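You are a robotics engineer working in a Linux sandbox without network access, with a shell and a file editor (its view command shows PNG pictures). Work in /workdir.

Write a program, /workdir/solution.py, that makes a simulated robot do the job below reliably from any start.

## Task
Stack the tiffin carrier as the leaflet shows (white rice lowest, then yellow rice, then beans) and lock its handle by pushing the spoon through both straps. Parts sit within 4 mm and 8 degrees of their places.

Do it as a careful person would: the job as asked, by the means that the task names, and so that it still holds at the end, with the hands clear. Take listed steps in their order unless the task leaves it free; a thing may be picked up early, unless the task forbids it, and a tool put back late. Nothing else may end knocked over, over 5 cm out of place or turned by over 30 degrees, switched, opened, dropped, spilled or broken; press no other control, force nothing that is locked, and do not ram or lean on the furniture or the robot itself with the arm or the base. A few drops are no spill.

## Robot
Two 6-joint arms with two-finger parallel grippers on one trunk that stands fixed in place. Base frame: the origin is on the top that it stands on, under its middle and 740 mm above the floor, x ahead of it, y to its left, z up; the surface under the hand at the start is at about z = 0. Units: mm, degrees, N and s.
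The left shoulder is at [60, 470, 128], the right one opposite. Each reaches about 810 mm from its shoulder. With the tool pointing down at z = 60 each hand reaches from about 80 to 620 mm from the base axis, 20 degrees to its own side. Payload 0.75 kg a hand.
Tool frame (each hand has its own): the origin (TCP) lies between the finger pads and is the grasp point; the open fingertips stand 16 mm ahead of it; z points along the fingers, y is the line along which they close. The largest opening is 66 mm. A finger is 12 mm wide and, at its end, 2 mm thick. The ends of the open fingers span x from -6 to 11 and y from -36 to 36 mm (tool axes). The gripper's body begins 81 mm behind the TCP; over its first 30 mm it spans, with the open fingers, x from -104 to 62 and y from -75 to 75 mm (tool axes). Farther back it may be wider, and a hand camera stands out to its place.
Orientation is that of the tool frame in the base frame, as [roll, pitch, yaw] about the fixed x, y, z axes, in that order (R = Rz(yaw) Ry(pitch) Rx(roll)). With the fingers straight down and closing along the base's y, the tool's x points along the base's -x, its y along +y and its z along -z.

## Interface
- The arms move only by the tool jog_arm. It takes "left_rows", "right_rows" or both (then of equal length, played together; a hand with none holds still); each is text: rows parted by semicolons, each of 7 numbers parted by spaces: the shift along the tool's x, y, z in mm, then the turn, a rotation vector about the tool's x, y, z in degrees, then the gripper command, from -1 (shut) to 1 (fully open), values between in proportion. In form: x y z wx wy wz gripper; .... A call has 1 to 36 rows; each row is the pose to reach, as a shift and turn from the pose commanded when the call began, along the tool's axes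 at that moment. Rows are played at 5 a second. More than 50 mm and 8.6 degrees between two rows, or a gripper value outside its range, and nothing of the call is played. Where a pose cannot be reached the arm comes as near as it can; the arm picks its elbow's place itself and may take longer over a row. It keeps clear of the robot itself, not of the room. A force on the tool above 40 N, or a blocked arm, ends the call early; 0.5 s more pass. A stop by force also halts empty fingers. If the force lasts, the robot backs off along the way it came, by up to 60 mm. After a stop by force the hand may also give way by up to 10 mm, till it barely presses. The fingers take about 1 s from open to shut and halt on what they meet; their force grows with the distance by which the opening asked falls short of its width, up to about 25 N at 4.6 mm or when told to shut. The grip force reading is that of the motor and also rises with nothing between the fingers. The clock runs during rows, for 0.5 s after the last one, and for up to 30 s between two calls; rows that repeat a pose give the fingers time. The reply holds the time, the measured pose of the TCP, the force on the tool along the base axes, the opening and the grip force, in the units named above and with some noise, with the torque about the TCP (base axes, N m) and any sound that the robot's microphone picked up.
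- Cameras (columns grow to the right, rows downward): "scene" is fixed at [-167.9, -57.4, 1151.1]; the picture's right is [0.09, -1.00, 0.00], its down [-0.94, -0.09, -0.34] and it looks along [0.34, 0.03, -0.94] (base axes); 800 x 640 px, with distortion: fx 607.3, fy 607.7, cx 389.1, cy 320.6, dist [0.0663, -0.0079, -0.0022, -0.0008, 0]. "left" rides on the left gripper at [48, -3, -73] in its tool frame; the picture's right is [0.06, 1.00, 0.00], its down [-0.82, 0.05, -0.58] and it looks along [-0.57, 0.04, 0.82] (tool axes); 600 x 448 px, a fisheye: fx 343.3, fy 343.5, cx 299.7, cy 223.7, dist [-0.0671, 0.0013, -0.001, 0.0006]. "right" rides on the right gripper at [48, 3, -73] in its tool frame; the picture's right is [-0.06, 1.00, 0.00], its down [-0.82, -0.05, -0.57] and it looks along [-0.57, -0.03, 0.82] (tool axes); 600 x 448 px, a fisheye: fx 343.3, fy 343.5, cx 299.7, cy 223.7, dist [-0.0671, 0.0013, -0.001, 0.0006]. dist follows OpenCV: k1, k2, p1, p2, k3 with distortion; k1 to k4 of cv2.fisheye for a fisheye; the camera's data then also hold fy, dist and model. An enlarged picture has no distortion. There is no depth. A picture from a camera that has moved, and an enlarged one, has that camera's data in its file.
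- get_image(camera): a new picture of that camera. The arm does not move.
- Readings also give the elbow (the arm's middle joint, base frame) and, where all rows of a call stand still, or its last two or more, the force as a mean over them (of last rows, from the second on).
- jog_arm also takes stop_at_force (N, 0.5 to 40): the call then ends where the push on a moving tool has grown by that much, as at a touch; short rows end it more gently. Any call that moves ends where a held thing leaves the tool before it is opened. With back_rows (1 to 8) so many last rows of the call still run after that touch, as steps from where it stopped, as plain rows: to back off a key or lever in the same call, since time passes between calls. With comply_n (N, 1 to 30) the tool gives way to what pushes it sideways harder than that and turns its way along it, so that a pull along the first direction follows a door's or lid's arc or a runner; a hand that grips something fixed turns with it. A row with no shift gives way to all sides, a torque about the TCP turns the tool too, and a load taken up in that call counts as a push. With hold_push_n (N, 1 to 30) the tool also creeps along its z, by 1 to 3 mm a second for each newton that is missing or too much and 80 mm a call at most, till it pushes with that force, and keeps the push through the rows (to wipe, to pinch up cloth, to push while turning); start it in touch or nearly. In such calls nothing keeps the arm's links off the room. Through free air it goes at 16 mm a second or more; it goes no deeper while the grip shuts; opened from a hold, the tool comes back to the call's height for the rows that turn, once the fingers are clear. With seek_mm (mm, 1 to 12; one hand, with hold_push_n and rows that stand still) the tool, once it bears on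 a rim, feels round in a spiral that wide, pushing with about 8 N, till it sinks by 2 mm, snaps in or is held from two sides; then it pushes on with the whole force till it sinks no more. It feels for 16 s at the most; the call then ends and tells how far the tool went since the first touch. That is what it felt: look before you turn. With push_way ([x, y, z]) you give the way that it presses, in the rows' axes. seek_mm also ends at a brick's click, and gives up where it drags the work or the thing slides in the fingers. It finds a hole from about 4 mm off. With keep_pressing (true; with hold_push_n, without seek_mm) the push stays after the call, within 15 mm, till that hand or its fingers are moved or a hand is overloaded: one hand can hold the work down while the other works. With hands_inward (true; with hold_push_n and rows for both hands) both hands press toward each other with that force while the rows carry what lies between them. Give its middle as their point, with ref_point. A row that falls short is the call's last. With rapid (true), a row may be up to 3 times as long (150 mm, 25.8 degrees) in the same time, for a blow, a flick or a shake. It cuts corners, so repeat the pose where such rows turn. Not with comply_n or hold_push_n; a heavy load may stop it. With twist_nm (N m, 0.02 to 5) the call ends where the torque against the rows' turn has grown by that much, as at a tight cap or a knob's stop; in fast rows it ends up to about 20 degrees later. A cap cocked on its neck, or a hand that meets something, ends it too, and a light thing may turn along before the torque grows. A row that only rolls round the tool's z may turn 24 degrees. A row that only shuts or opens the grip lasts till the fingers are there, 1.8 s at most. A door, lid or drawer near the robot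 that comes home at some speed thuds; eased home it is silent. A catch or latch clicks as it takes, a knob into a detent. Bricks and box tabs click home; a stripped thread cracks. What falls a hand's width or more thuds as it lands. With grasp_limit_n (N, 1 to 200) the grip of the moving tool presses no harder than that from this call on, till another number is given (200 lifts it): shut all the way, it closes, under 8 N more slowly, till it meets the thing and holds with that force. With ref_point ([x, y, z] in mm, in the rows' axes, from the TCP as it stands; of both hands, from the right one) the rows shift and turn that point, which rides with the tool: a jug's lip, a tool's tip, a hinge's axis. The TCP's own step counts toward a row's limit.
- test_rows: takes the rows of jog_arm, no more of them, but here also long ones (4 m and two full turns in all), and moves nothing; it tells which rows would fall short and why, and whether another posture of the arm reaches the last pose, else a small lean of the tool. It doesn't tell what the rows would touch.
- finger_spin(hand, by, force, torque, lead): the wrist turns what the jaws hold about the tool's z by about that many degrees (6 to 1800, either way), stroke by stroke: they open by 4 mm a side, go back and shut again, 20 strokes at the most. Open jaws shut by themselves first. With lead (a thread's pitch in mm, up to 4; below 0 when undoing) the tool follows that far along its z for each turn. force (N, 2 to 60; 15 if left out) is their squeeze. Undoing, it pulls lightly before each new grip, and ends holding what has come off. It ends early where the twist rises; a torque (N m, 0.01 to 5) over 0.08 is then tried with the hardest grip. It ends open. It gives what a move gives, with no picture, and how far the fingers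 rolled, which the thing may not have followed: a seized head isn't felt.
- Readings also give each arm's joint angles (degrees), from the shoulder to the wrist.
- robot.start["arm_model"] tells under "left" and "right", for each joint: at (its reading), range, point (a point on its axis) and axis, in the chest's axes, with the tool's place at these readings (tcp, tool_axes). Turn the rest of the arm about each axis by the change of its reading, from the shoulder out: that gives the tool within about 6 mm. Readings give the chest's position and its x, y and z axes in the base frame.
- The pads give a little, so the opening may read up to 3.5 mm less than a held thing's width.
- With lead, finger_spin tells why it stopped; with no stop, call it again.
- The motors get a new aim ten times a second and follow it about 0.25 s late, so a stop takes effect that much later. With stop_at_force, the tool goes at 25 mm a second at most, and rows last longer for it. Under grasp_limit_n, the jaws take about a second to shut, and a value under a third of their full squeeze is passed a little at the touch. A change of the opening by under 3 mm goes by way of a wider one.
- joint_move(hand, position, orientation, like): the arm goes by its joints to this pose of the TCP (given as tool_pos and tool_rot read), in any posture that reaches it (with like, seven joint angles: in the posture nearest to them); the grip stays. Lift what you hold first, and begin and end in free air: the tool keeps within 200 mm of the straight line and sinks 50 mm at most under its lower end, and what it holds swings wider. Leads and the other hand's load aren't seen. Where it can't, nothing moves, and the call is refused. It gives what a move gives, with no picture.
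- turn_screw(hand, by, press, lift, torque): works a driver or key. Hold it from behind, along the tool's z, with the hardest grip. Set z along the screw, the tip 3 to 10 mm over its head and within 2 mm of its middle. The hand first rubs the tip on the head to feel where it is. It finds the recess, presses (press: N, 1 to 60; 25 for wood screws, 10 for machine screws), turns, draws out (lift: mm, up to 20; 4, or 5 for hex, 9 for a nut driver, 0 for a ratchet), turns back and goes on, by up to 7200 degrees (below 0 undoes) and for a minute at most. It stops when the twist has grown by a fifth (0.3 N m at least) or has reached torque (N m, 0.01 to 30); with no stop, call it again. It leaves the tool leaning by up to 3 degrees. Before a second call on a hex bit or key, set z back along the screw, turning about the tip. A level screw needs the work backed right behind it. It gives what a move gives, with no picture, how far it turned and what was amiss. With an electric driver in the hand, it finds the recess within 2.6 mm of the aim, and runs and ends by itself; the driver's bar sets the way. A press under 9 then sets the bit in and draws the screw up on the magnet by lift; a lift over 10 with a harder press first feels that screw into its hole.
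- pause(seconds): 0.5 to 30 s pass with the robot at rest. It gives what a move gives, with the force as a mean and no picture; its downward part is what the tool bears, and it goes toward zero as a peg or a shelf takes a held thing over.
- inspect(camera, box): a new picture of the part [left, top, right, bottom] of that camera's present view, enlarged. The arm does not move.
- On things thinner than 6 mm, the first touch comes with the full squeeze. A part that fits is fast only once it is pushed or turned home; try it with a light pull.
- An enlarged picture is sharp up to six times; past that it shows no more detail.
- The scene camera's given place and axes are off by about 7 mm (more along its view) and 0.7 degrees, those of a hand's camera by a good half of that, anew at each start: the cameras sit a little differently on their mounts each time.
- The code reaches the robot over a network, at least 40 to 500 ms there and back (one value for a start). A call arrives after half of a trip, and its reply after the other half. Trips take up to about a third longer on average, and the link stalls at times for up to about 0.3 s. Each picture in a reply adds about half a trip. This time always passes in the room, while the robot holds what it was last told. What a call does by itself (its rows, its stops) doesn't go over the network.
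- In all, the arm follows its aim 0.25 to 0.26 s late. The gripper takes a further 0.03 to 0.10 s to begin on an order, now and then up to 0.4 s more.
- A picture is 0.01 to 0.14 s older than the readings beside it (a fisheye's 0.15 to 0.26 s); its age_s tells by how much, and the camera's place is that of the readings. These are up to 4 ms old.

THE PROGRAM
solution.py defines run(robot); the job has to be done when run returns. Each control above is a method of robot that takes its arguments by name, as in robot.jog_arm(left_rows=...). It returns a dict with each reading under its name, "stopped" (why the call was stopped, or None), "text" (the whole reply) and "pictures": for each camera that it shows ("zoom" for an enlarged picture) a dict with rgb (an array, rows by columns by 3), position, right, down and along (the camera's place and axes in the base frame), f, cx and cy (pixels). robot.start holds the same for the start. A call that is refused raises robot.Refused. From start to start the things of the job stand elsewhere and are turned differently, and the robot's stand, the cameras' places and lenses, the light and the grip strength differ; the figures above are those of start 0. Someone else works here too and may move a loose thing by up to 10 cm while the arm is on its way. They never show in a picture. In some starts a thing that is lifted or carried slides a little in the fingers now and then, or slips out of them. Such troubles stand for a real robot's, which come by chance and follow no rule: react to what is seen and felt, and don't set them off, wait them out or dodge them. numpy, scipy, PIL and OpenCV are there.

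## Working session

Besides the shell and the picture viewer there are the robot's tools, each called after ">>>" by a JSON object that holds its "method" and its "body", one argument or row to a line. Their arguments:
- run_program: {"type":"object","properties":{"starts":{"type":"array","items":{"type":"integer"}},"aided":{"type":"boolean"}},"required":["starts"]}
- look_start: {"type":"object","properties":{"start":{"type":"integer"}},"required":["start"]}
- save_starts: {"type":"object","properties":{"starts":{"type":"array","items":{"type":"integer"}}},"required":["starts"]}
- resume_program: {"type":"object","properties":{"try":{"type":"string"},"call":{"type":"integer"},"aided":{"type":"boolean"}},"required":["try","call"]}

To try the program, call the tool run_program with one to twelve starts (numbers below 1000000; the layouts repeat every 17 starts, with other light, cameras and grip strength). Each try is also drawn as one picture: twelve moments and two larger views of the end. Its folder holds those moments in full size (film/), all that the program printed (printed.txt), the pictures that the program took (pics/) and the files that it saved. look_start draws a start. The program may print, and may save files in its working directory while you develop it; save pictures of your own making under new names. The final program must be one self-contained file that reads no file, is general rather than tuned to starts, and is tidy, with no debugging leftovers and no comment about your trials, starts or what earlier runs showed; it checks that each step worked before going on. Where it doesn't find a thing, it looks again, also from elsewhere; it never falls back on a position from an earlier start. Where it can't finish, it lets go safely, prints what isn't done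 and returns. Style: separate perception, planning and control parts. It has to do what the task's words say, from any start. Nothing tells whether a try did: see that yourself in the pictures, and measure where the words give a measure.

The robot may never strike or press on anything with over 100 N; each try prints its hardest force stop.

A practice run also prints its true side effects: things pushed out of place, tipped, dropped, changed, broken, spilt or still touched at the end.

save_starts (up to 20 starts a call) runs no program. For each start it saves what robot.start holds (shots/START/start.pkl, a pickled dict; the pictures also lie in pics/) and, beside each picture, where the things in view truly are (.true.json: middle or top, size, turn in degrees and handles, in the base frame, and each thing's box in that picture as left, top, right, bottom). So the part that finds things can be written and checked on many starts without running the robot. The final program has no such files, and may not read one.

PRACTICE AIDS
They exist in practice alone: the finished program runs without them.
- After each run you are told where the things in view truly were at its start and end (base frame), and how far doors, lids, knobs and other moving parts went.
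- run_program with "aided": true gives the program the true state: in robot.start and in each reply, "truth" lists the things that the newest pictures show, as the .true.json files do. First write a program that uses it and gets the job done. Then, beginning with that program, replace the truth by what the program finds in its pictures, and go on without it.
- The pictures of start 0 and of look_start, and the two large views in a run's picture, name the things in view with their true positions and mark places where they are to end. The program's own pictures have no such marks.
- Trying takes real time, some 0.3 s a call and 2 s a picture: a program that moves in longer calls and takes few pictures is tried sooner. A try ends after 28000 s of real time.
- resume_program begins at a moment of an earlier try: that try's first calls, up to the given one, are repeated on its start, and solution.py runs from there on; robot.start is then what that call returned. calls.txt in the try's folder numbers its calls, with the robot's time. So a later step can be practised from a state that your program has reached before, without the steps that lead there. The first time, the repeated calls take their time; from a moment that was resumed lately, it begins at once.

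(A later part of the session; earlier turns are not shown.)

```bash
cd /workdir && cat src/60_plan.py src/70_arm.py
```

```text
# ----------------------------------------------------------------------------
# Planning: grips, viewpoints and routes
# ----------------------------------------------------------------------------

APPROACH = 75.0       # from where a hand looks at a part to where it grips it
BACK_OFF = 24.0       # from a part that is let go to where the fingers are clear
LIFT = 35.0
FREE_GAP = 28.0       # kept from everything on a route
CRUISE = 68.0         # kept over the table on a route, since loose things may have been moved
WORK_LIMIT = 690.0    # the table's far side
RIGHTED = shift(0, -17, 0) @ handle_tipped(25)    # let go like this, the handle sinks onto its plate


def toppled(T):
    return tilt_of(T) > 90


def room_for(bodies, obstacles):
    """Clearance of the bodies from the obstacles, the table and the far side."""
    least = clearance(bodies, obstacles)
    for shape, T in bodies[1:]:
        skin = apply(T, shape.skin)
        least = min(least, skin[:, 2].min(), WORK_LIMIT + FREE_GAP - skin[:, 0].max())
    return least


def reach_cost(hand, tools):
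    margin = min(joint_margin(joints(hand, T)) for T in tools)
    return np.inf if margin < -5 else 2 * max(1 - margin / 22, 0) ** 2 + max(-margin, 0)


def room_cost(hand, tools, part, obstacles):
    """The cost of passing the tool poses with open fingers, and the first of them also with shut ones."""
    least = FAR
    for T, opening in [(T, part.opening) for T in tools] + [(tools[0], part.widths[0])]:
        least = min(least, room_for(arm_bodies(hand, joints(hand, T), opening), obstacles))
        if least < 2:
            return np.inf
    return 4 * max(1 - (least - 6) / 18, 0) ** 2 + max(6 - least, 0)


class Site:
    """A place where a part is taken or left, in one of its allowed turns.

    `way` lists the part's poses on its way in; the last is where it stands.
    A spoon that is held by its stem stops `short` of that.
    """

    def __init__(self, way, back, cost=0.0, short=0.0):
        self.way, self.back, self.cost, self.short = way, back, cost, short
        self.pose = way[-1]

    def tools(self, grip):
        last = self.pose @ shift(0 if by_bowl(grip) else self.short, 0, 0) @ grip
        return [last] + [T @ grip for T in self.way[-2::-1]] + [last @ shift(0, 0, -self.back)]


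def table_sites(part, T):
    return [Site([shift(0, 0, LIFT) @ T @ turn(Z, a), T @ turn(Z, a)], APPROACH) for a in part.turns]


def spoon_site(frame, roll):
    """The spoon may start out rolled, which eases the arm's reach, and comes level as it goes home."""
    home = frame @ shift(SPOON_HOME, 0, SPOON.seat + 2)
    start = np.array([SPOON_WAIT - SPOON_TIP - SPOON_HOME, 0, 0, roll, 0, 0])
    return Site([home @ from_step(start * share) for share in np.linspace(1, 0, 6)], BACK_OFF, (roll / 22) ** 2, SPOON_REST)


def carrier_sites(part, frame):
    if part is SPOON:
        return [spoon_site(frame @ turn(Z, a), roll) for a in (0, 180) for roll in range(-16, 17, 8)]
    heights = np.linspace(STRAP_TOP + 18, part.seat, int((STRAP_TOP - part.seat) / 30) + 2)
    return [Site([frame @ turn(Z, a) @ shift(0, 0, z) for z in heights], BACK_OFF) for a in part.turns]


class Transfer:
    """One hand takes a part at one site with a grip and leaves it at another.

    A wide turn of the wrist on the way is awkward when the fingers lean.
    """

    def __init__(self, hand, grip, source, target, cost):
        self.hand, self.grip, self.source, self.target = hand, grip, source, target
        swing = (joints(hand, source.pose @ grip) - joints(hand, target.pose @ grip))[5]
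        self.cost = cost + (swing / 200 * (180 - tilt_of(grip)) / 30) ** 2


def alike(A, B):
    return norm(to_step(inverse(A) @ B)) < 20


class GripPlanner:
    """Finds the hand and grip for moving a part, shunning transfers that have failed."""

    def __init__(self, part, obstacles, failed=()):
        self.part, self.obstacles = part, obstacles
        self.grips = {hand: [(cost + sum(1.5 for t in failed if t.hand == hand and alike(t.grip, grip)), grip)
                             for cost, grip in part.grips] for hand in HANDS}

    def _above_table(self, T):
        """Each hand's grips that keep the fingertips out of the table with the part at T."""
        return {hand: [(cost, grip) for cost, grip in grips if apply(T @ grip, FINGERTIP)[2] > -2]
                for hand, grips in self.grips.items()}

    def _reachable(self, hand, grips, sites):
        """For each grip, the (cost, site) within the arm's reach."""
        found = [[(site.cost + reach_cost(hand, site.tools(grip)), site) for site in sites] for _, grip in grips]
        return [[option for option in options if option[0] < np.inf] for options in found]

    def _best_site(self, hand, grip, options):
        best = (np.inf, None)
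        for cost, site in sorted(options, key=lambda o: o[0]):
            if cost < best[0]:
                cost += room_cost(hand, site.tools(grip), self.part, self.obstacles)
                best = min(best, (cost, site), key=lambda o: o[0])
        return best

    def _ranked(self, hand, grips, site_lists, count):
        """The cheapest few (cost, grip, sites) that serve one site of each list."""
        reachable = zip(grips, *(self._reachable(hand, grips, sites) for sites in site_lists))
        hopes = [(cost + sum(min(o[0] for o in options) for options in ends), cost, grip, ends)
                 for (cost, grip), *ends in reachable if all(ends)]
        found = []
        for hope, cost, grip, ends in sorted(hopes, key=lambda h: h[0]):
            if len(found) >= count and hope >= found[count - 1][0]:
                break
            sites = []
            for options in ends[::-1]:
                if cost < np.inf:
                    extra, site = self._best_site(hand, grip, options)
                    cost, sites = cost + extra, [site] + sites
            if cost < np.inf:
                found = sorted(found + [(cost, grip, sites)], key=lambda f: f[0])
        return found[:count]

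    def site(self, hand, grip, sites):
        """The site that suits a given grip best."""
        for _, _, (site,) in self._ranked(hand, [(0, grip)], [sites], 1):
            return site
        raise Trouble(f"the {hand} hand cannot put the {self.part.name} down as it holds it")

    def direct(self, sources, targets):
        """The best single transfer, or None."""
        found = [Transfer(hand, grip, *sites, cost) for hand, grips in self._above_table(sources[0].pose).items()
                 for cost, grip, sites in self._ranked(hand, grips, [sources, targets], 4)]
        return min(found, key=lambda t: t.cost, default=None)

    def next_transfer(self, sources, targets):
        """The transfer to make now, and whether it ends at a target rather than on the table."""
        direct = self.direct(sources, targets)
        if direct is None or direct.cost > 4.5:
            relay = self.relay(sources, targets)
            if relay and (direct is None or relay.cost < direct.cost - 1.7):
                return relay, False
        if direct is None:
            raise Trouble(f"no grip takes the {self.part.name} to the carrier")
        return direct, True

    def _joined(self, ends, sites):
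        """The best transfer between one of each hand's ranked (cost, grip, sites) and one of the sites, or None."""
        best = None
        for hand in HANDS:
            for cost, grip, (end,) in ends[hand]:
                if best is None or cost < best.cost:
                    extra, site = self._best_site(hand, grip, self._reachable(hand, [(0, grip)], sites)[0])
                    if site:
                        transfer = Transfer(hand, grip, end, site, cost + extra)
                        best = transfer if best is None or transfer.cost < best.cost else best
        return best

    def relay(self, sources, targets):
        """The best transfer to a free spot from which a second one reaches the target, with the cost of both."""
        first, second = ({hand: self._ranked(hand, grips, [sites], 8) for hand, grips in self._above_table(T).items()}
                         for T, sites in ((sources[0].pose, sources), (self.part.rest, targets)))
        period = 360 // len(self.part.turns)
        spots = []
        for x, y, yaw in itertools.product(range(120, 521, 50), range(-400, 401, 50), range(0, period, 30)):
            T = standing(x, y, yaw) @ self.part.rest
            landings = sites = table_sites(self.part, T)
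            if toppled(sources[0].pose):
                landings = [tipped for site in sites for tipped in table_sites(self.part, site.pose @ RIGHTED)]
            hope = sum(min([cost + reach_cost(hand, [site.pose @ grip]) for hand in HANDS
                            for cost, grip, _ in ends[hand][:3] for site in near[::len(near) // 8 + 1]], default=np.inf)
                       for ends, near in ((first, landings), (second, sites)))
            if hope < np.inf and clearance([(self.part.shape, T)], self.obstacles) > 35:
                spots.append((hope + norm(T[:3, 3] - targets[0].pose[:3, 3]) / 1000, landings, sites))
        found = []
        for _, landings, sites in sorted(spots, key=lambda s: s[0])[:25]:
            onward = self._joined(second, sites)
            there = onward and self._joined(first, landings)
            if there:
                there.cost += onward.cost
                found.append(there)
        return min(found, key=lambda t: t.cost, default=None)


def looking(eye, target, aim):
    """Tool pose whose camera at `eye` has the target `aim` degrees off the fingers."""
    sight = np.asarray(target, float) - eye
    lean = 90 - np.degrees(np.arcsin(-sight[2] / norm(sight))) - aim
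    return pose(grasp(eye, heading(sight), lean)[:3, :3], eye) @ shift(-48, 0, 73)


def viewpoints(hand, target, distances, elevations):
    """Reachable (cost, tool pose, way to the eye) round a target."""
    for distance, elevation, bearing, aim in itertools.product(distances, elevations, range(0, 360, 12), (16, 40)):
        way = (turn(Z, bearing) @ turn(Y, -elevation))[:3, 0]
        T = looking(target + distance * way, target, aim)
        cost = reach_cost(hand, [T])
        if cost < np.inf:
            yield cost + distance / 150, T, way


def hidden_share(camera, lens, points, bodies):
    hidden = ~lens.shows(lens.project(apply(inverse(camera), points)), 15)
    for shape, T in bodies:
        back = inverse(T)
        hidden |= shape.hides(apply(back, camera[:3, 3]), apply(back, points), 3.0)
    return hidden.mean()


def best_viewpoint(hand, mount, lens, options, points, blockers, obstacles):
    """The cheapest of the (cost, tool pose) that sees the points and keeps clear of the obstacles."""
    best = (np.inf, None)
    for cost, T in sorted(options, key=lambda o: o[0]):
        if cost >= best[0]:
            break
        cost += 8 * hidden_share(T @ mount, lens, points, blockers + [(finger_shape(66), T)])
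        if cost < best[0] and room_for(arm_bodies(hand, joints(hand, T), 66), obstacles) > FREE_GAP + 8:
            best = (cost, T)
    if best[1] is None:
        raise Trouble(f"the {hand} hand finds no place to look from")
    return best[1]


def levelled(T):
    """The pose with its z turned upright by the shortest way."""
    axis = np.cross(T[:3, 2], Z)
    return pose(turn(unit(axis), tilt_of(T))[:3, :3] @ T[:3, :3], T[:3, 3])


class RoutePlanner:
    """Finds a free way for one arm. What it holds, as (shape, pose in the tool), stays level."""

    def __init__(self, hand, opening, obstacles, held=None):
        self.hand, self.opening, self.obstacles, self.held = hand, opening, obstacles, held

    def between(self, a, b, share):
        """Joint angles so far along the leg from a to b."""
        q = a + (b - a) * share
        if self.held is None:
            return q
        load = self.held[1]

        def tilt(q):
            T = tool_pose(self.hand, q) @ load
            return to_step(inverse(levelled(T)) @ T)

        T = levelled(tool_pose(self.hand, q) @ load) @ from_step(tilt(a) * (1 - share) + tilt(b) * share)
        return joints(self.hand, T @ inverse(load))

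    def _room(self, q):
        """The tool's place, the arm's clearance and the height of its lowest point."""
        bodies = arm_bodies(self.hand, q, self.opening)
        if self.held:
            bodies.append((self.held[0], bodies[0][1] @ self.held[1]))
        return (bodies[0][1][:3, 3], room_for(bodies, self.obstacles),
                min(apply(T, shape.skin)[:, 2].min() for shape, T in bodies))

    def _clear(self, q, ends, gap):
        """Whether a posture keeps the gap and the height, or less of them only near the route's ends."""
        place, room, height = self._room(q)
        return (room >= min([gap] + [least - 3 + norm(place - end) / 6 for end, least, _ in ends])
                and height >= min([CRUISE] + [lowest - 6 + norm((place - end)[:2]) / 2 for end, _, lowest in ends]))

    def _free(self, a, b, ends, gap):
        count = int(np.abs((b - a) * JOINT_LEVERS).max() / 22) + 2
        samples = np.array([self.between(a, b, t) for t in np.linspace(0, 1, count + 1)])
        return (min(map(joint_margin, samples)) > min(joint_margin(a), joint_margin(b), 0) - 4
                and np.abs(np.diff(samples, axis=0)).max() < 30
                and all(self._clear(samples[i], ends, gap) for i in np.argsort(np.arange(count + 1) % 4)))

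    def _exits(self, q):
        """Stops on the way out of a posture: higher up, nearer to the shoulder and aside."""
        T = tool_pose(self.hand, q)
        inward = (SHOULDERS[self.hand] + HAND_LENGTH * T[:3, 2] - T[:3, 3]) * [1, 1, 0]
        for height, radius, swing in itertools.product((T[2, 3], T[2, 3] + 50, 220, 290, 350), (700, 430, 330, 240),
                                                       (0, -15, 15)):
            step = max(height - T[2, 3], 0) * Z + max(norm(inward) - radius, 0) * unit(inward)
            yield joints(self.hand, shift(*step) @ T) + (swing, 0, 0, 0, 0, 0)

    def _scattered(self, start, goal, count):
        """Stops at random round the route's ends."""
        for q in np.random.default_rng(0).uniform(np.minimum(start, goal) - 30, np.maximum(start, goal) + 30, (count, 6)):
            if self.held:
                q = joints(self.hand, levelled(tool_pose(self.hand, q) @ self.held[1]) @ inverse(self.held[1]))
            yield q

    def route(self, start, goal):
        """Joint angles of the stops on a short free way from start to goal."""
        ends = [self._room(start), self._room(goal)]
        if self._free(start, goal, ends, FREE_GAP):
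            return [goal]
        for gap, count, power in ((FREE_GAP, 0, 1), (FREE_GAP * 0.7, 400, 2)):
            stops = np.unique([*self._exits(start), *self._exits(goal), *self._scattered(start, goal, count)], axis=0)
            stops = np.array([start, goal] + [q for q in stops if joint_margin(q) > 0 and self._clear(q, ends, gap)])
            lengths = np.linalg.norm((stops[:, None] - stops) * JOINT_LEVERS, axis=2) ** power + 200 ** power
            free = functools.lru_cache(None)(lambda i, j: self._free(stops[i], stops[j], ends, gap))
            for _ in range(60 + count):
                onward, way = dijkstra(lengths, indices=1, return_predecessors=True)[1], [0]
                while onward[way[-1]] >= 0:
                    way.append(onward[way[-1]])
                blocked = next((leg for leg in zip(way, way[1:]) if not free(*leg)), None)
                if blocked is None:
                    break
                lengths[blocked] = lengths[blocked[::-1]] = np.inf
            if way[-1] == 1 and blocked is None:
                return stops[way[1:]]
        raise NoWay(f"the {self.hand} arm finds no free way")
# ----------------------------------------------------------------------------
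# Control: moving an arm
# ----------------------------------------------------------------------------

class Arm:
    """Moves one arm to true poses, allowing for its sag, friction and reading errors."""

    SLACK = np.array([0.23, 0.5, 0.28, 0.14, 0.12, 0.22])    # how far a joint trails its command
    JITTER = np.array([0.1, 0.2, 0.15, 0.1, 0.1, 0.15])      # how unsure a small move of a joint is
    PRESS = 11.0                                             # more upward force than friction feigns

    def __init__(self, robot, room, hand):
        self.robot, self.room, self.hand = robot, room, hand
        self.jaws = 1.0
        self.sag, self.bare_sag, self.slack = np.zeros(6), np.zeros(6), np.zeros(6)
        self.hangs_free, self.presses = False, False
        self._resume(robot.start)

    def _resume(self, reply):
        """Make the commanded pose known again by commanding the present one."""
        hand = self.hand
        self.command = read_pose(reply, hand)
        with contextlib.suppress(self.robot.Refused):
            self.room.read_reply(self.robot.joint_move(
                hand=hand, position=reply[hand + "_tool_pos"], orientation=reply[hand + "_tool_rot"],
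                like=reply[hand + "_joint angles"]))

    @property
    def load(self):
        return next((name for name, hand in self.room.holder.items() if hand == self.hand), None)

    def _play(self, commands, **options):
        steps = (to_step(inverse(self.command) @ T) for T in commands)
        rows = ";".join(" ".join(f"{v:.3f}" for v in (*step, self.jaws)) for step in steps)
        try:
            reply = self.robot.jog_arm(**{self.hand + "_rows": rows}, **options)
        except self.robot.Refused as refusal:
            self.hangs_free = False
            raise Trouble(f"a move of the {self.hand} arm was refused: {refusal}") from refusal
        self.command = commands[-1]
        self.room.read_reply(reply)
        self.presses = reply[self.hand + "_wrist_force"][2] > self.PRESS
        self.hangs_free &= not (self.presses or reply["stopped"])
        if reply["stopped"]:
            self._resume(reply)
            raise Trouble(f"the {self.hand} arm was stopped: {reply['stopped']}")

    def follow(self, path, touching=False, **options):
        """Go through true joint angles, one set a row."""
        room, hand = self.room, self.hand
        if self.hangs_free:
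            self.sag = joints(hand, self.command) - room.q[hand] - self.slack
            if not self.load:
                self.bare_sag = self.sag
        last, commands = room.joints(hand), []
        error = last - room.q[hand]
        for q in path:
            self.slack = np.clip(self.slack + 10 * (q - last), -self.SLACK, self.SLACK)
            commands.append(tool_pose(hand, q - error + self.sag + self.slack))
            last = q
        self.hangs_free = not touching
        self._play(commands + commands[-1:], **options)

    def unload(self):
        """From now on, do not make up for the weight of what is held."""
        self.sag, self.hangs_free = self.bare_sag, False

    def slide(self, goal, pace=8.0, touching=False, **options):
        """Go straight to a tool pose, by `pace` mm a row."""
        start = self.room.tool(self.hand)
        step = to_step(inverse(start) @ goal)
        count = min(int(max(norm(step[:3]), 4 * norm(step[3:])) / pace) + 1, 34)
        path = [joints(self.hand, start @ from_step(step * t)) for t in np.arange(1, count + 1) / count]
        if min(map(joint_margin, path)) < min(joint_margin(path[0]) - 2, -9):
            raise Trouble(f"the {self.hand} arm does not reach")
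        self.follow(path, touching, **options)

    def ease(self):
        """Stop pressing on what is below the hand."""
        if self.presses:
            self.slide(shift(0, 0, 0.5) @ self.room.tool(self.hand), touching=True)

    def lift(self, height, pace):
        """Go straight up by so much, or as far as the arm gets."""
        tool = self.room.tool(self.hand)
        least = min(joint_margin(self.room.joints(self.hand)), 0) - 4
        for up in np.arange(height, 0, -5):
            if joint_margin(joints(self.hand, shift(0, 0, up) @ tool)) > least:
                return self.slide(shift(0, 0, up) @ tool, pace)

    def nudge(self, point, step, tolerance):
        """Shift a frame that rides with the tool by a small step, with the joints that do it most surely."""
        q = self.room.joints(self.hand)
        rates = carry_step(inverse(point)) @ joint_steps(self.hand, q) / tolerance[:, None]
        wanted, unsure = step / tolerance, np.square(rates * self.JITTER).sum(0)
        options = []
        for used in itertools.product((0, 1), repeat=6):
            change = np.linalg.solve((rates * used).T @ (rates * used) + 0.02 * np.eye(6), (rates * used).T @ wanted)
            options.append((norm(rates @ change - wanted) ** 2 + unsure @ used, change))
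        change = min(options[1:], key=lambda option: option[0])[1]
        count = int(np.abs(change * JOINT_LEVERS).max() / 8) + 2
        self.follow([q + change * t for t in np.arange(1, count + 1) / count])

    def travel(self, goal, obstacles):
        """Go to a tool pose by a free route."""
        room, hand = self.room, self.hand
        held = (SHAPES[self.load], room.poses[self.load]) if self.load else None
        planner = RoutePlanner(hand, room.opening[hand], obstacles, held)
        pace = 26 if held else 38
        for stop in planner.route(room.joints(hand), joints(hand, goal)):
            start = room.joints(hand)
            shares = np.linspace(0, 1, 41)
            tools = [tool_pose(hand, planner.between(start, stop, share)) for share in shares]
            steps = np.array([to_step(inverse(a) @ b) for a, b in zip(tools, tools[1:])])
            effort = np.r_[0, np.cumsum(np.maximum(np.linalg.norm(steps[:, :3], axis=1),
                                                   5.5 * np.linalg.norm(steps[:, 3:], axis=1)))]
            pieces = int(effort[-1] / (17 * pace)) + 1
            count = int(1.57 * effort[-1] / pieces / pace) + 2
            eased = (1 - np.cos(np.pi * np.arange(1, count + 1) / count)) / 2
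            for piece in range(pieces):
                along = np.interp((piece + eased) / pieces * effort[-1], effort, shares)
                self.follow([planner.between(start, stop, share) for share in along])

    def set_jaws(self, opening):
        """Open to a width, or shut for a width of 0, and return the width reached."""
        self.jaws, self.hangs_free = opening / 33 - 1, False
        self._play([self.command] * 4)
        return self.room.opening[self.hand]
```

```bash
cd /workdir && cat src/75_bench.py; sed -n 1,270p src/80_job.py
```

```text
# ----------------------------------------------------------------------------
# Control: getting about and looking round
# ----------------------------------------------------------------------------

SURVEY_ROUNDS = [(230, 290, -15, (0, 25, 50, 75, 100)), (300, 300, 0, (-15, 12, 37, 62, 87)),
                 (170, 280, -25, (110, 85, 60, 35, 10, -15))]


def hovering(hand, bearing, radius=230.0, height=290.0, lean=0.0):
    """Tool pose at a bearing from the shoulder, counted toward the other arm."""
    yaw = bearing if hand == "right" else -bearing
    return grasp(SHOULDERS[hand] * [1, 1, 0] + apply(turn(Z, yaw), (radius, 0, height)), yaw, lean)


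class Bench:
    """The two arms and their eyes."""

    def __init__(self, robot):
        self.room = Room(robot.start)
        self.eyes = Eyes(robot, self.room)
        self.finder = Finder(self.room, self.eyes)
        self.arms = {hand: Arm(robot, self.room, hand) for hand in HANDS}

    def free_hands(self):
        return [hand for hand in HANDS if not self.arms[hand].load]

    def go(self, hand, T, opening=66, insist=True):
        """Bring a hand to a pose. If need be, the other arm makes way for it."""
        arm = self.arms[hand]
        if not arm.load:
            arm.jaws = opening / 33 - 1
        try:
            arm.travel(T, self.room.things(but=[arm.load]) + self.room.arm(other(hand)))
        except NoWay:
            if not (insist and self.park(other(hand), insist=False)):
                raise
            self.go(hand, T, opening, insist=False)

    def park(self, hand, insist=True):
        """Send a free hand home, and tell whether it had to move."""
        home = hovering(hand, 0)
        away = hand in self.free_hands() and norm(self.room.tool(hand)[:3, 3] - home[:3, 3]) > 40
        if away:
            self.go(hand, home, insist=insist)
        return away

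    def look_from(self, hand, options, points, blockers=(), obstacles=()):
        """Bring a hand to the best of some (cost, tool pose) for seeing the points."""
        room = self.room
        obstacles = [*obstacles, *room.things(), *room.arm(other(hand))]
        blockers = [*blockers, *room.arm(other(hand))]
        for _ in range(4):
            T = best_viewpoint(hand, room.mount[hand], self.eyes.lens[hand], options, points, blockers, obstacles)
            with contextlib.suppress(NoWay):
                return self.go(hand, T)
            options = [option for option in options if norm(option[1][:3, 3] - T[:3, 3]) > 120]
        raise NoWay(f"the {hand} hand finds no way to a place to look from")

    def survey(self, wanted):
        """Look over the whole table, from one round of places after another, till all are found."""
        for radius, height, lean, bearings in SURVEY_ROUNDS:
            for hand in self.free_hands():
                for bearing in bearings:
                    if not wanted:
                        return
                    with contextlib.suppress(Trouble):
                        self.park(other(hand))
                        self.go(hand, hovering(hand, bearing, radius, height, lean))
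                        self.finder.scan(hand, wanted)
            if "leaflet" in wanted and self.finder.place_leaflet():
                wanted.remove("leaflet")
        if wanted - {"leaflet"}:
            raise Lost("not found: " + ", ".join(sorted(wanted)))

    def search(self, name):
        """Find a thing afresh: first round where it was, then everywhere."""
        wanted, place = {name}, self.room.pose(name)[:3, 3] * [1, 1, 0]
        for hand in sorted(self.free_hands(), key=lambda hand: norm(self.room.tool(hand)[:3, 3] - place)):
            if wanted:
                with contextlib.suppress(Trouble):
                    self.park(other(hand))
                    options = [(cost - 3 * way[2], T) for cost, T, way in viewpoints(hand, place, (400, 470), (45, 60, 75, 85))
                               if T[2, 3] > STRAP_TOP + 70]
                    self.look_from(hand, options, place + np.r_[ring(150, 0), ring(70, 50)])
                    self.finder.scan(hand, wanted)
        self.survey(wanted)


# ----------------------------------------------------------------------------
# Control: handling one part
# ----------------------------------------------------------------------------

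PUSHED = variance(4, 4, 0.5, 0.8, 0.8, 2.5)       # the carrier, when a part has caught on it
SETTLED = variance(1, 1, 1.5, 1.5, 1.5, 1.5)      # a part, when the fingers let go
SLID = variance(1, 0.3, 1, 0.5, 2, 0.5)           # a part between the pads, in the tool's axes
SAGGED = variance(4, 1, 5, 7, 6, 2)               # a part that has slid to the fingertips
STRAP_TIPS = box_corners((-STRAP_OUT, STRAP_OUT), (-9, 9), (HOLE_LOW - 5, STRAP_TOP))


class Handling:
    """One hand's dealings with one part, while the other hand watches."""

    ASKEW = variance([0] * 6)                 # how far the part may lie from flat
    LODGED = variance(5, 5, 5, 6, 6, 6)       # how unsure its pose is when it has fallen into the carrier

    def __init__(self, bench, part, hand, spot):
        self.bench, self.room, self.eyes, self.arm = bench, bench.room, bench.eyes, bench.arms[hand]
        self.part, self.name, self.hand, self.watcher = part, part.name, hand, other(hand)
        self.spot = spot      # where the part can be put back
        self.home = None      # where it is to go, in the frame's axes
        self.start = None     # where it sets out for there
        self.planned = None   # the grip that it was to be taken with

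    # Taking it

    def pick(self, transfer):
        tool = transfer.source.pose @ transfer.grip
        grip = self.planned = inverse(self.room.pose(self.name)) @ tool
        self.bench.park(self.watcher)
        self.bench.go(self.hand, tool @ shift(0, 0, -APPROACH), self.part.opening)
        self.room.loosen(self.name, self.ASKEW)
        self.sight(APPROACH)
        self.arm.slide(self.room.pose(self.name) @ grip @ shift(0, 0, -28))
        self.sight(28)
        self.close_on(grip)
        if self.way_out():
            self.withdraw()
        else:
            self.arm.lift(LIFT + 8, pace=5)
        self.check_hold()

    def sight(self, back):
        """See the part ahead of the open fingers, or draw back."""
        before = self.room.pose(self.name)
        seen = self.eyes.look(self.hand, [self.name], margin=20, jolts={self.name: level(before, MOVED)})
        drift = to_step(inverse(before) @ self.room.pose(self.name))
        if not seen or norm(drift[:3]) > 30 or (abs(drift[5]) > 12 and self.part is not LID):
            self.arm.slide(self.room.tool(self.hand) @ shift(0, 0, back - APPROACH))
            raise Trouble(f"the {self.name} is not where it was")

    def widths(self, grip):
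        return self.part.widths

    def close_on(self, grip):
        room, arm, name, hand = self.room, self.arm, self.name, self.hand
        tolerance = np.array([3.0, 2.0, 1.8, 2.0, 3.0, 3.0])
        arm.slide(room.pose(name) @ grip)
        for _ in range(3):
            self.sight(0)
            step = to_step(inverse(room.tool(hand)) @ room.pose(name) @ grip)
            if (np.abs(step) < tolerance).all() or arm.presses:
                break
            arm.nudge(room.tool(hand), step, tolerance)
        arm.ease()
        least, most = self.widths(grip)
        if not least < arm.set_jaws(0) < most:
            arm.set_jaws(self.part.opening)
            arm.slide(room.tool(hand) @ shift(0, 0, -APPROACH))
            raise Trouble(f"the fingers missed the {name}")
        room.hand_over(name, hand)
        room.loosen(name, SETTLED)
        room.loosen((hand, "play"), Room.PLAY / 2)

    # Holding it

    def grip(self):
        return inverse(self.room.poses[self.name])

    def slid(self, size, spread=SLID):
        return about(self.grip() @ shift(0, 0, 8), spread * size ** 2)

    def holds(self):
        return self.arm.load == self.name and self.room.opening[self.hand] > EMPTY

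    def check_hold(self):
        """See how the part lies in the fingers."""
        self.room.loosen(self.name, self.slid(0.2))
        if not (self.holds() and any(self.eyes.look(self.hand, [self.name], jolts={self.name: jolt})
                                     for jolt in (self.slid(3), self.slid(1, SAGGED)))):
            raise Trouble(f"the {self.name} is not held as it should be")

    def best_site(self, sites):
        return GripPlanner(self.part, obstacles_for(self.room, self.part)).site(self.hand, self.grip(), sites)

    def release(self, back):
        self.room.hand_over(self.name, None)
        self.arm.set_jaws(self.part.opening)
        self.arm.unload()
        self.room.loosen(self.name, SETTLED)
        self.room.loosen((self.hand, "play"), Room.PLAY / 2)
        self.arm.slide(self.room.tool(self.hand) @ shift(0, 0, -back), pace=5)

    def set_down(self, spot):
        """Stand the held part on the table."""
        spot = self.best_site(table_sites(self.part, spot)).pose
        self.bench.go(self.hand, shift(0, 0, LIFT) @ spot @ self.grip())
        self.check_hold()
        self.arm.slide(shift(0, 0, 12) @ spot @ self.grip(), pace=5)
        self.arm.unload()
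        sink = min(4, apply(spot @ self.grip(), FINGERTIP)[2] + 3)
        self.arm.slide(shift(0, 0, -sink) @ spot @ self.grip(), pace=2.5, touching=True)
        self.arm.ease()
        self.release(APPROACH)
        T = shift(*(self.room.pose(self.name) - spot)[:2, 3], 0) @ spot
        if tilt_of(T) > 10 and not toppled(T):
            T = standing(*T[:2, 3], heading(T[:3, 0]))
        self.room.put(self.name, T, level(T, variance(4, 4, 0.5, 0.7, 0.7, 3)))
        self.sight(APPROACH)

    # Steering it by sight, in the frame's axes

    def in_carrier(self):
        return inverse(self.room.pose("frame")) @ self.room.pose(self.name)

    def miss(self, goal, point=np.eye(4)):
        """The step that would bring a point of the part to where it is with the part at its goal."""
        return to_step(inverse(self.in_carrier() @ point) @ goal @ point)

    def move(self, goal, **options):
        self.arm.slide(self.room.pose("frame") @ goal @ self.grip(), **options)

    def focus(self):
        return np.r_[self.room.skin(self.name), apply(self.room.pose("frame"), STRAP_TIPS)]

    def watch(self, own=True):
        """Look at the held part and the straps, with one or both cameras."""
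        room, name = self.room, self.name
        if not self.holds():
            raise Trouble(f"the {name} has left the hand")
        room.loosen(name, self.slid(0.2))
        room.loosen("frame", PUSHED / 20 ** 2)
        names, jolts = [*room.stack()[-1:], "frame", name], {name: self.slid(3), "frame": PUSHED}
        seen = self.eyes.look(self.watcher, names, self.focus(), jolts=jolts)
        if own or name not in seen or "frame" not in seen:
            seen += self.eyes.look(self.hand, names[::-1], self.focus(), jolts=jolts)
        if not set(names[:-1]) & set(seen):
            raise Trouble("the frame is not to be seen")
        if name not in seen and not self.guided():
            self.check_hold()

    def guided(self):
        """Whether the carrier itself keeps the part on its way."""
        return False

    def steer(self, goal, tolerance, point=np.eye(4), tries=6, own=False):
        """Nudge the part till it is seen at the goal."""
        tolerance = np.array(tolerance, float)
        for attempt in range(tries + 1):
            self.watch(own or attempt == 0)
            step = self.miss(goal, point)
            if (np.abs(step) < tolerance * (1 + attempt / 10)).all():
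                return True
            if attempt < tries:
                self.arm.nudge(self.room.pose(self.name) @ point, step, tolerance)
        return False

    # Bringing it to the carrier

    def post_watcher(self, site):
        """Bring the free hand to where its camera sees the part go in, from beside the straps."""
        frame = self.room.pose("frame")
        sweep = [arm_bodies(self.hand, joints(self.hand, T), self.part.opening) for T in site.tools(self.grip())]
        if self.part is SPOON:
            points = np.concatenate([apply(T, box_corners((SPOON_TIP, -50), (0,), (0,))) for T in site.way])
            height = 0.35
        else:
            points = apply(frame, np.r_[ring(52, STRAP_TOP + 10, 8), ring(52, self.part.seat + 30, 8)])
            height = 0.5
        points = np.r_[points, apply(frame, STRAP_TIPS)]
        options = [(cost + 2.5 * (way @ frame[:3, 0]) ** 2 + 2 * abs(way[2] - height), T) for cost, T, way
                   in viewpoints(self.watcher, apply(frame, (0, 0, 165)), (250, 310, 380, 460), (20, 30, 42, 55))]
        self.bench.look_from(self.watcher, options, points, sweep[0] + sweep[-2],
                             sum(sweep, []) + [(self.part.shape, T) for T in site.way])

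    def frame_stands(self, within=25):
        """Whether the watcher sees the frame about where it was."""
        room = self.room
        before = room.pose("frame")
        seen = self.eyes.look(self.watcher, ["frame", *room.stack()[-1:]], margin=25, jolts={"frame": MOVED})
        return "frame" in seen and norm(to_step(inverse(before) @ room.pose("frame"))) < within

    def line_up(self):
        """Bring the part before the carrier, and the watcher beside it."""
        for _ in range(4):
            site = self.best_site(carrier_sites(self.part, self.room.pose("frame")))
            self.home, self.start = (inverse(self.room.pose("frame")) @ T for T in (site.pose, site.way[0]))
            self.post_watcher(site)
            if self.frame_stands():
                self.check_hold()
                post = self.room.tool(self.watcher)
                self.bench.go(self.hand, self.room.pose("frame") @ self.start @ self.grip())
                if not alike(post, self.room.tool(self.watcher)):
                    self.post_watcher(site)
                if self.frame_stands():
                    return
            self.bench.search("frame")
        raise Trouble("the frame does not stay in its place")

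    def insert(self):
        self.line_up()
        self.enter()
        self.seat()
        self.settle()

    def settle(self):
        """Let go of the part, and take it anew till it is seen to stay in its place."""
        for _ in range(4):
            grip = self.regrip()
            if self.arm.load:
                self.release(BACK_OFF)
            if self.in_place():
                return self.rise()
            self.close_on(grip)
            self.seat()
        raise Trouble(f"the {self.name} does not come to its place")

    def in_place(self, fell=False):
        """Look at the part in the carrier. If it was set down there and sits well, it goes with the frame."""
        room, name = self.room, self.name
        seen = sum((self.eyes.look(hand, ["frame", *room.stack()[-1:], name], self.focus(),
                                   jolts={name: SETTLED * 4, "frame": PUSHED}) for hand in (self.watcher, self.hand)), [])
        if name not in seen:
            raise Trouble(f"the {name} is not to be seen in the carrier")
        if self.part is LID and self.bench.finder.beans_show(self.watcher):
            raise Trouble("the lid does not cover the beans")
        if self.sits() and not fell:
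            room.hand_over(name, "frame")
        return name in room.stack()

    def rise(self):
        self.arm.lift(max(STRAP_TOP + 25 - self.room.tool(self.hand)[2, 3], 15), pace=10)

    # After trouble

    def withdraw(self):
        """Draw the held part out of the carrier by strides, but let go of it if the carrier comes along."""
        room, strides = self.room, [np.eye(4)]
        for leg in self.way_out():
            strides += [shift(*leg * share) @ strides[-1] for share in np.linspace(0, 1, int(norm(leg) / 30) + 2)[1:]]
        self.post_watcher(Site([room.pose("frame") @ stride @ self.in_carrier() for stride in strides[::-1]], BACK_OFF))
        self.frame_stands()
        T = self.in_carrier()
        for stride in strides[1:]:
            tool = room.tool(self.hand)
            self.move(stride @ T, pace=5)
            if stride is not strides[-1] and not self.frame_stands(8):
                self.arm.slide(tool, pace=5)
                self.release(BACK_OFF)
                raise Trouble(f"the {self.name} catches in the carrier")

    def recover(self):
        """Get the hand clear and the part standing where it is known to be."""
        room, name = self.room, self.name
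        if self.holds():
            if self.way_out():
                self.withdraw()
            return self.set_down(self.spot)
        fell = self.arm.load == name
```

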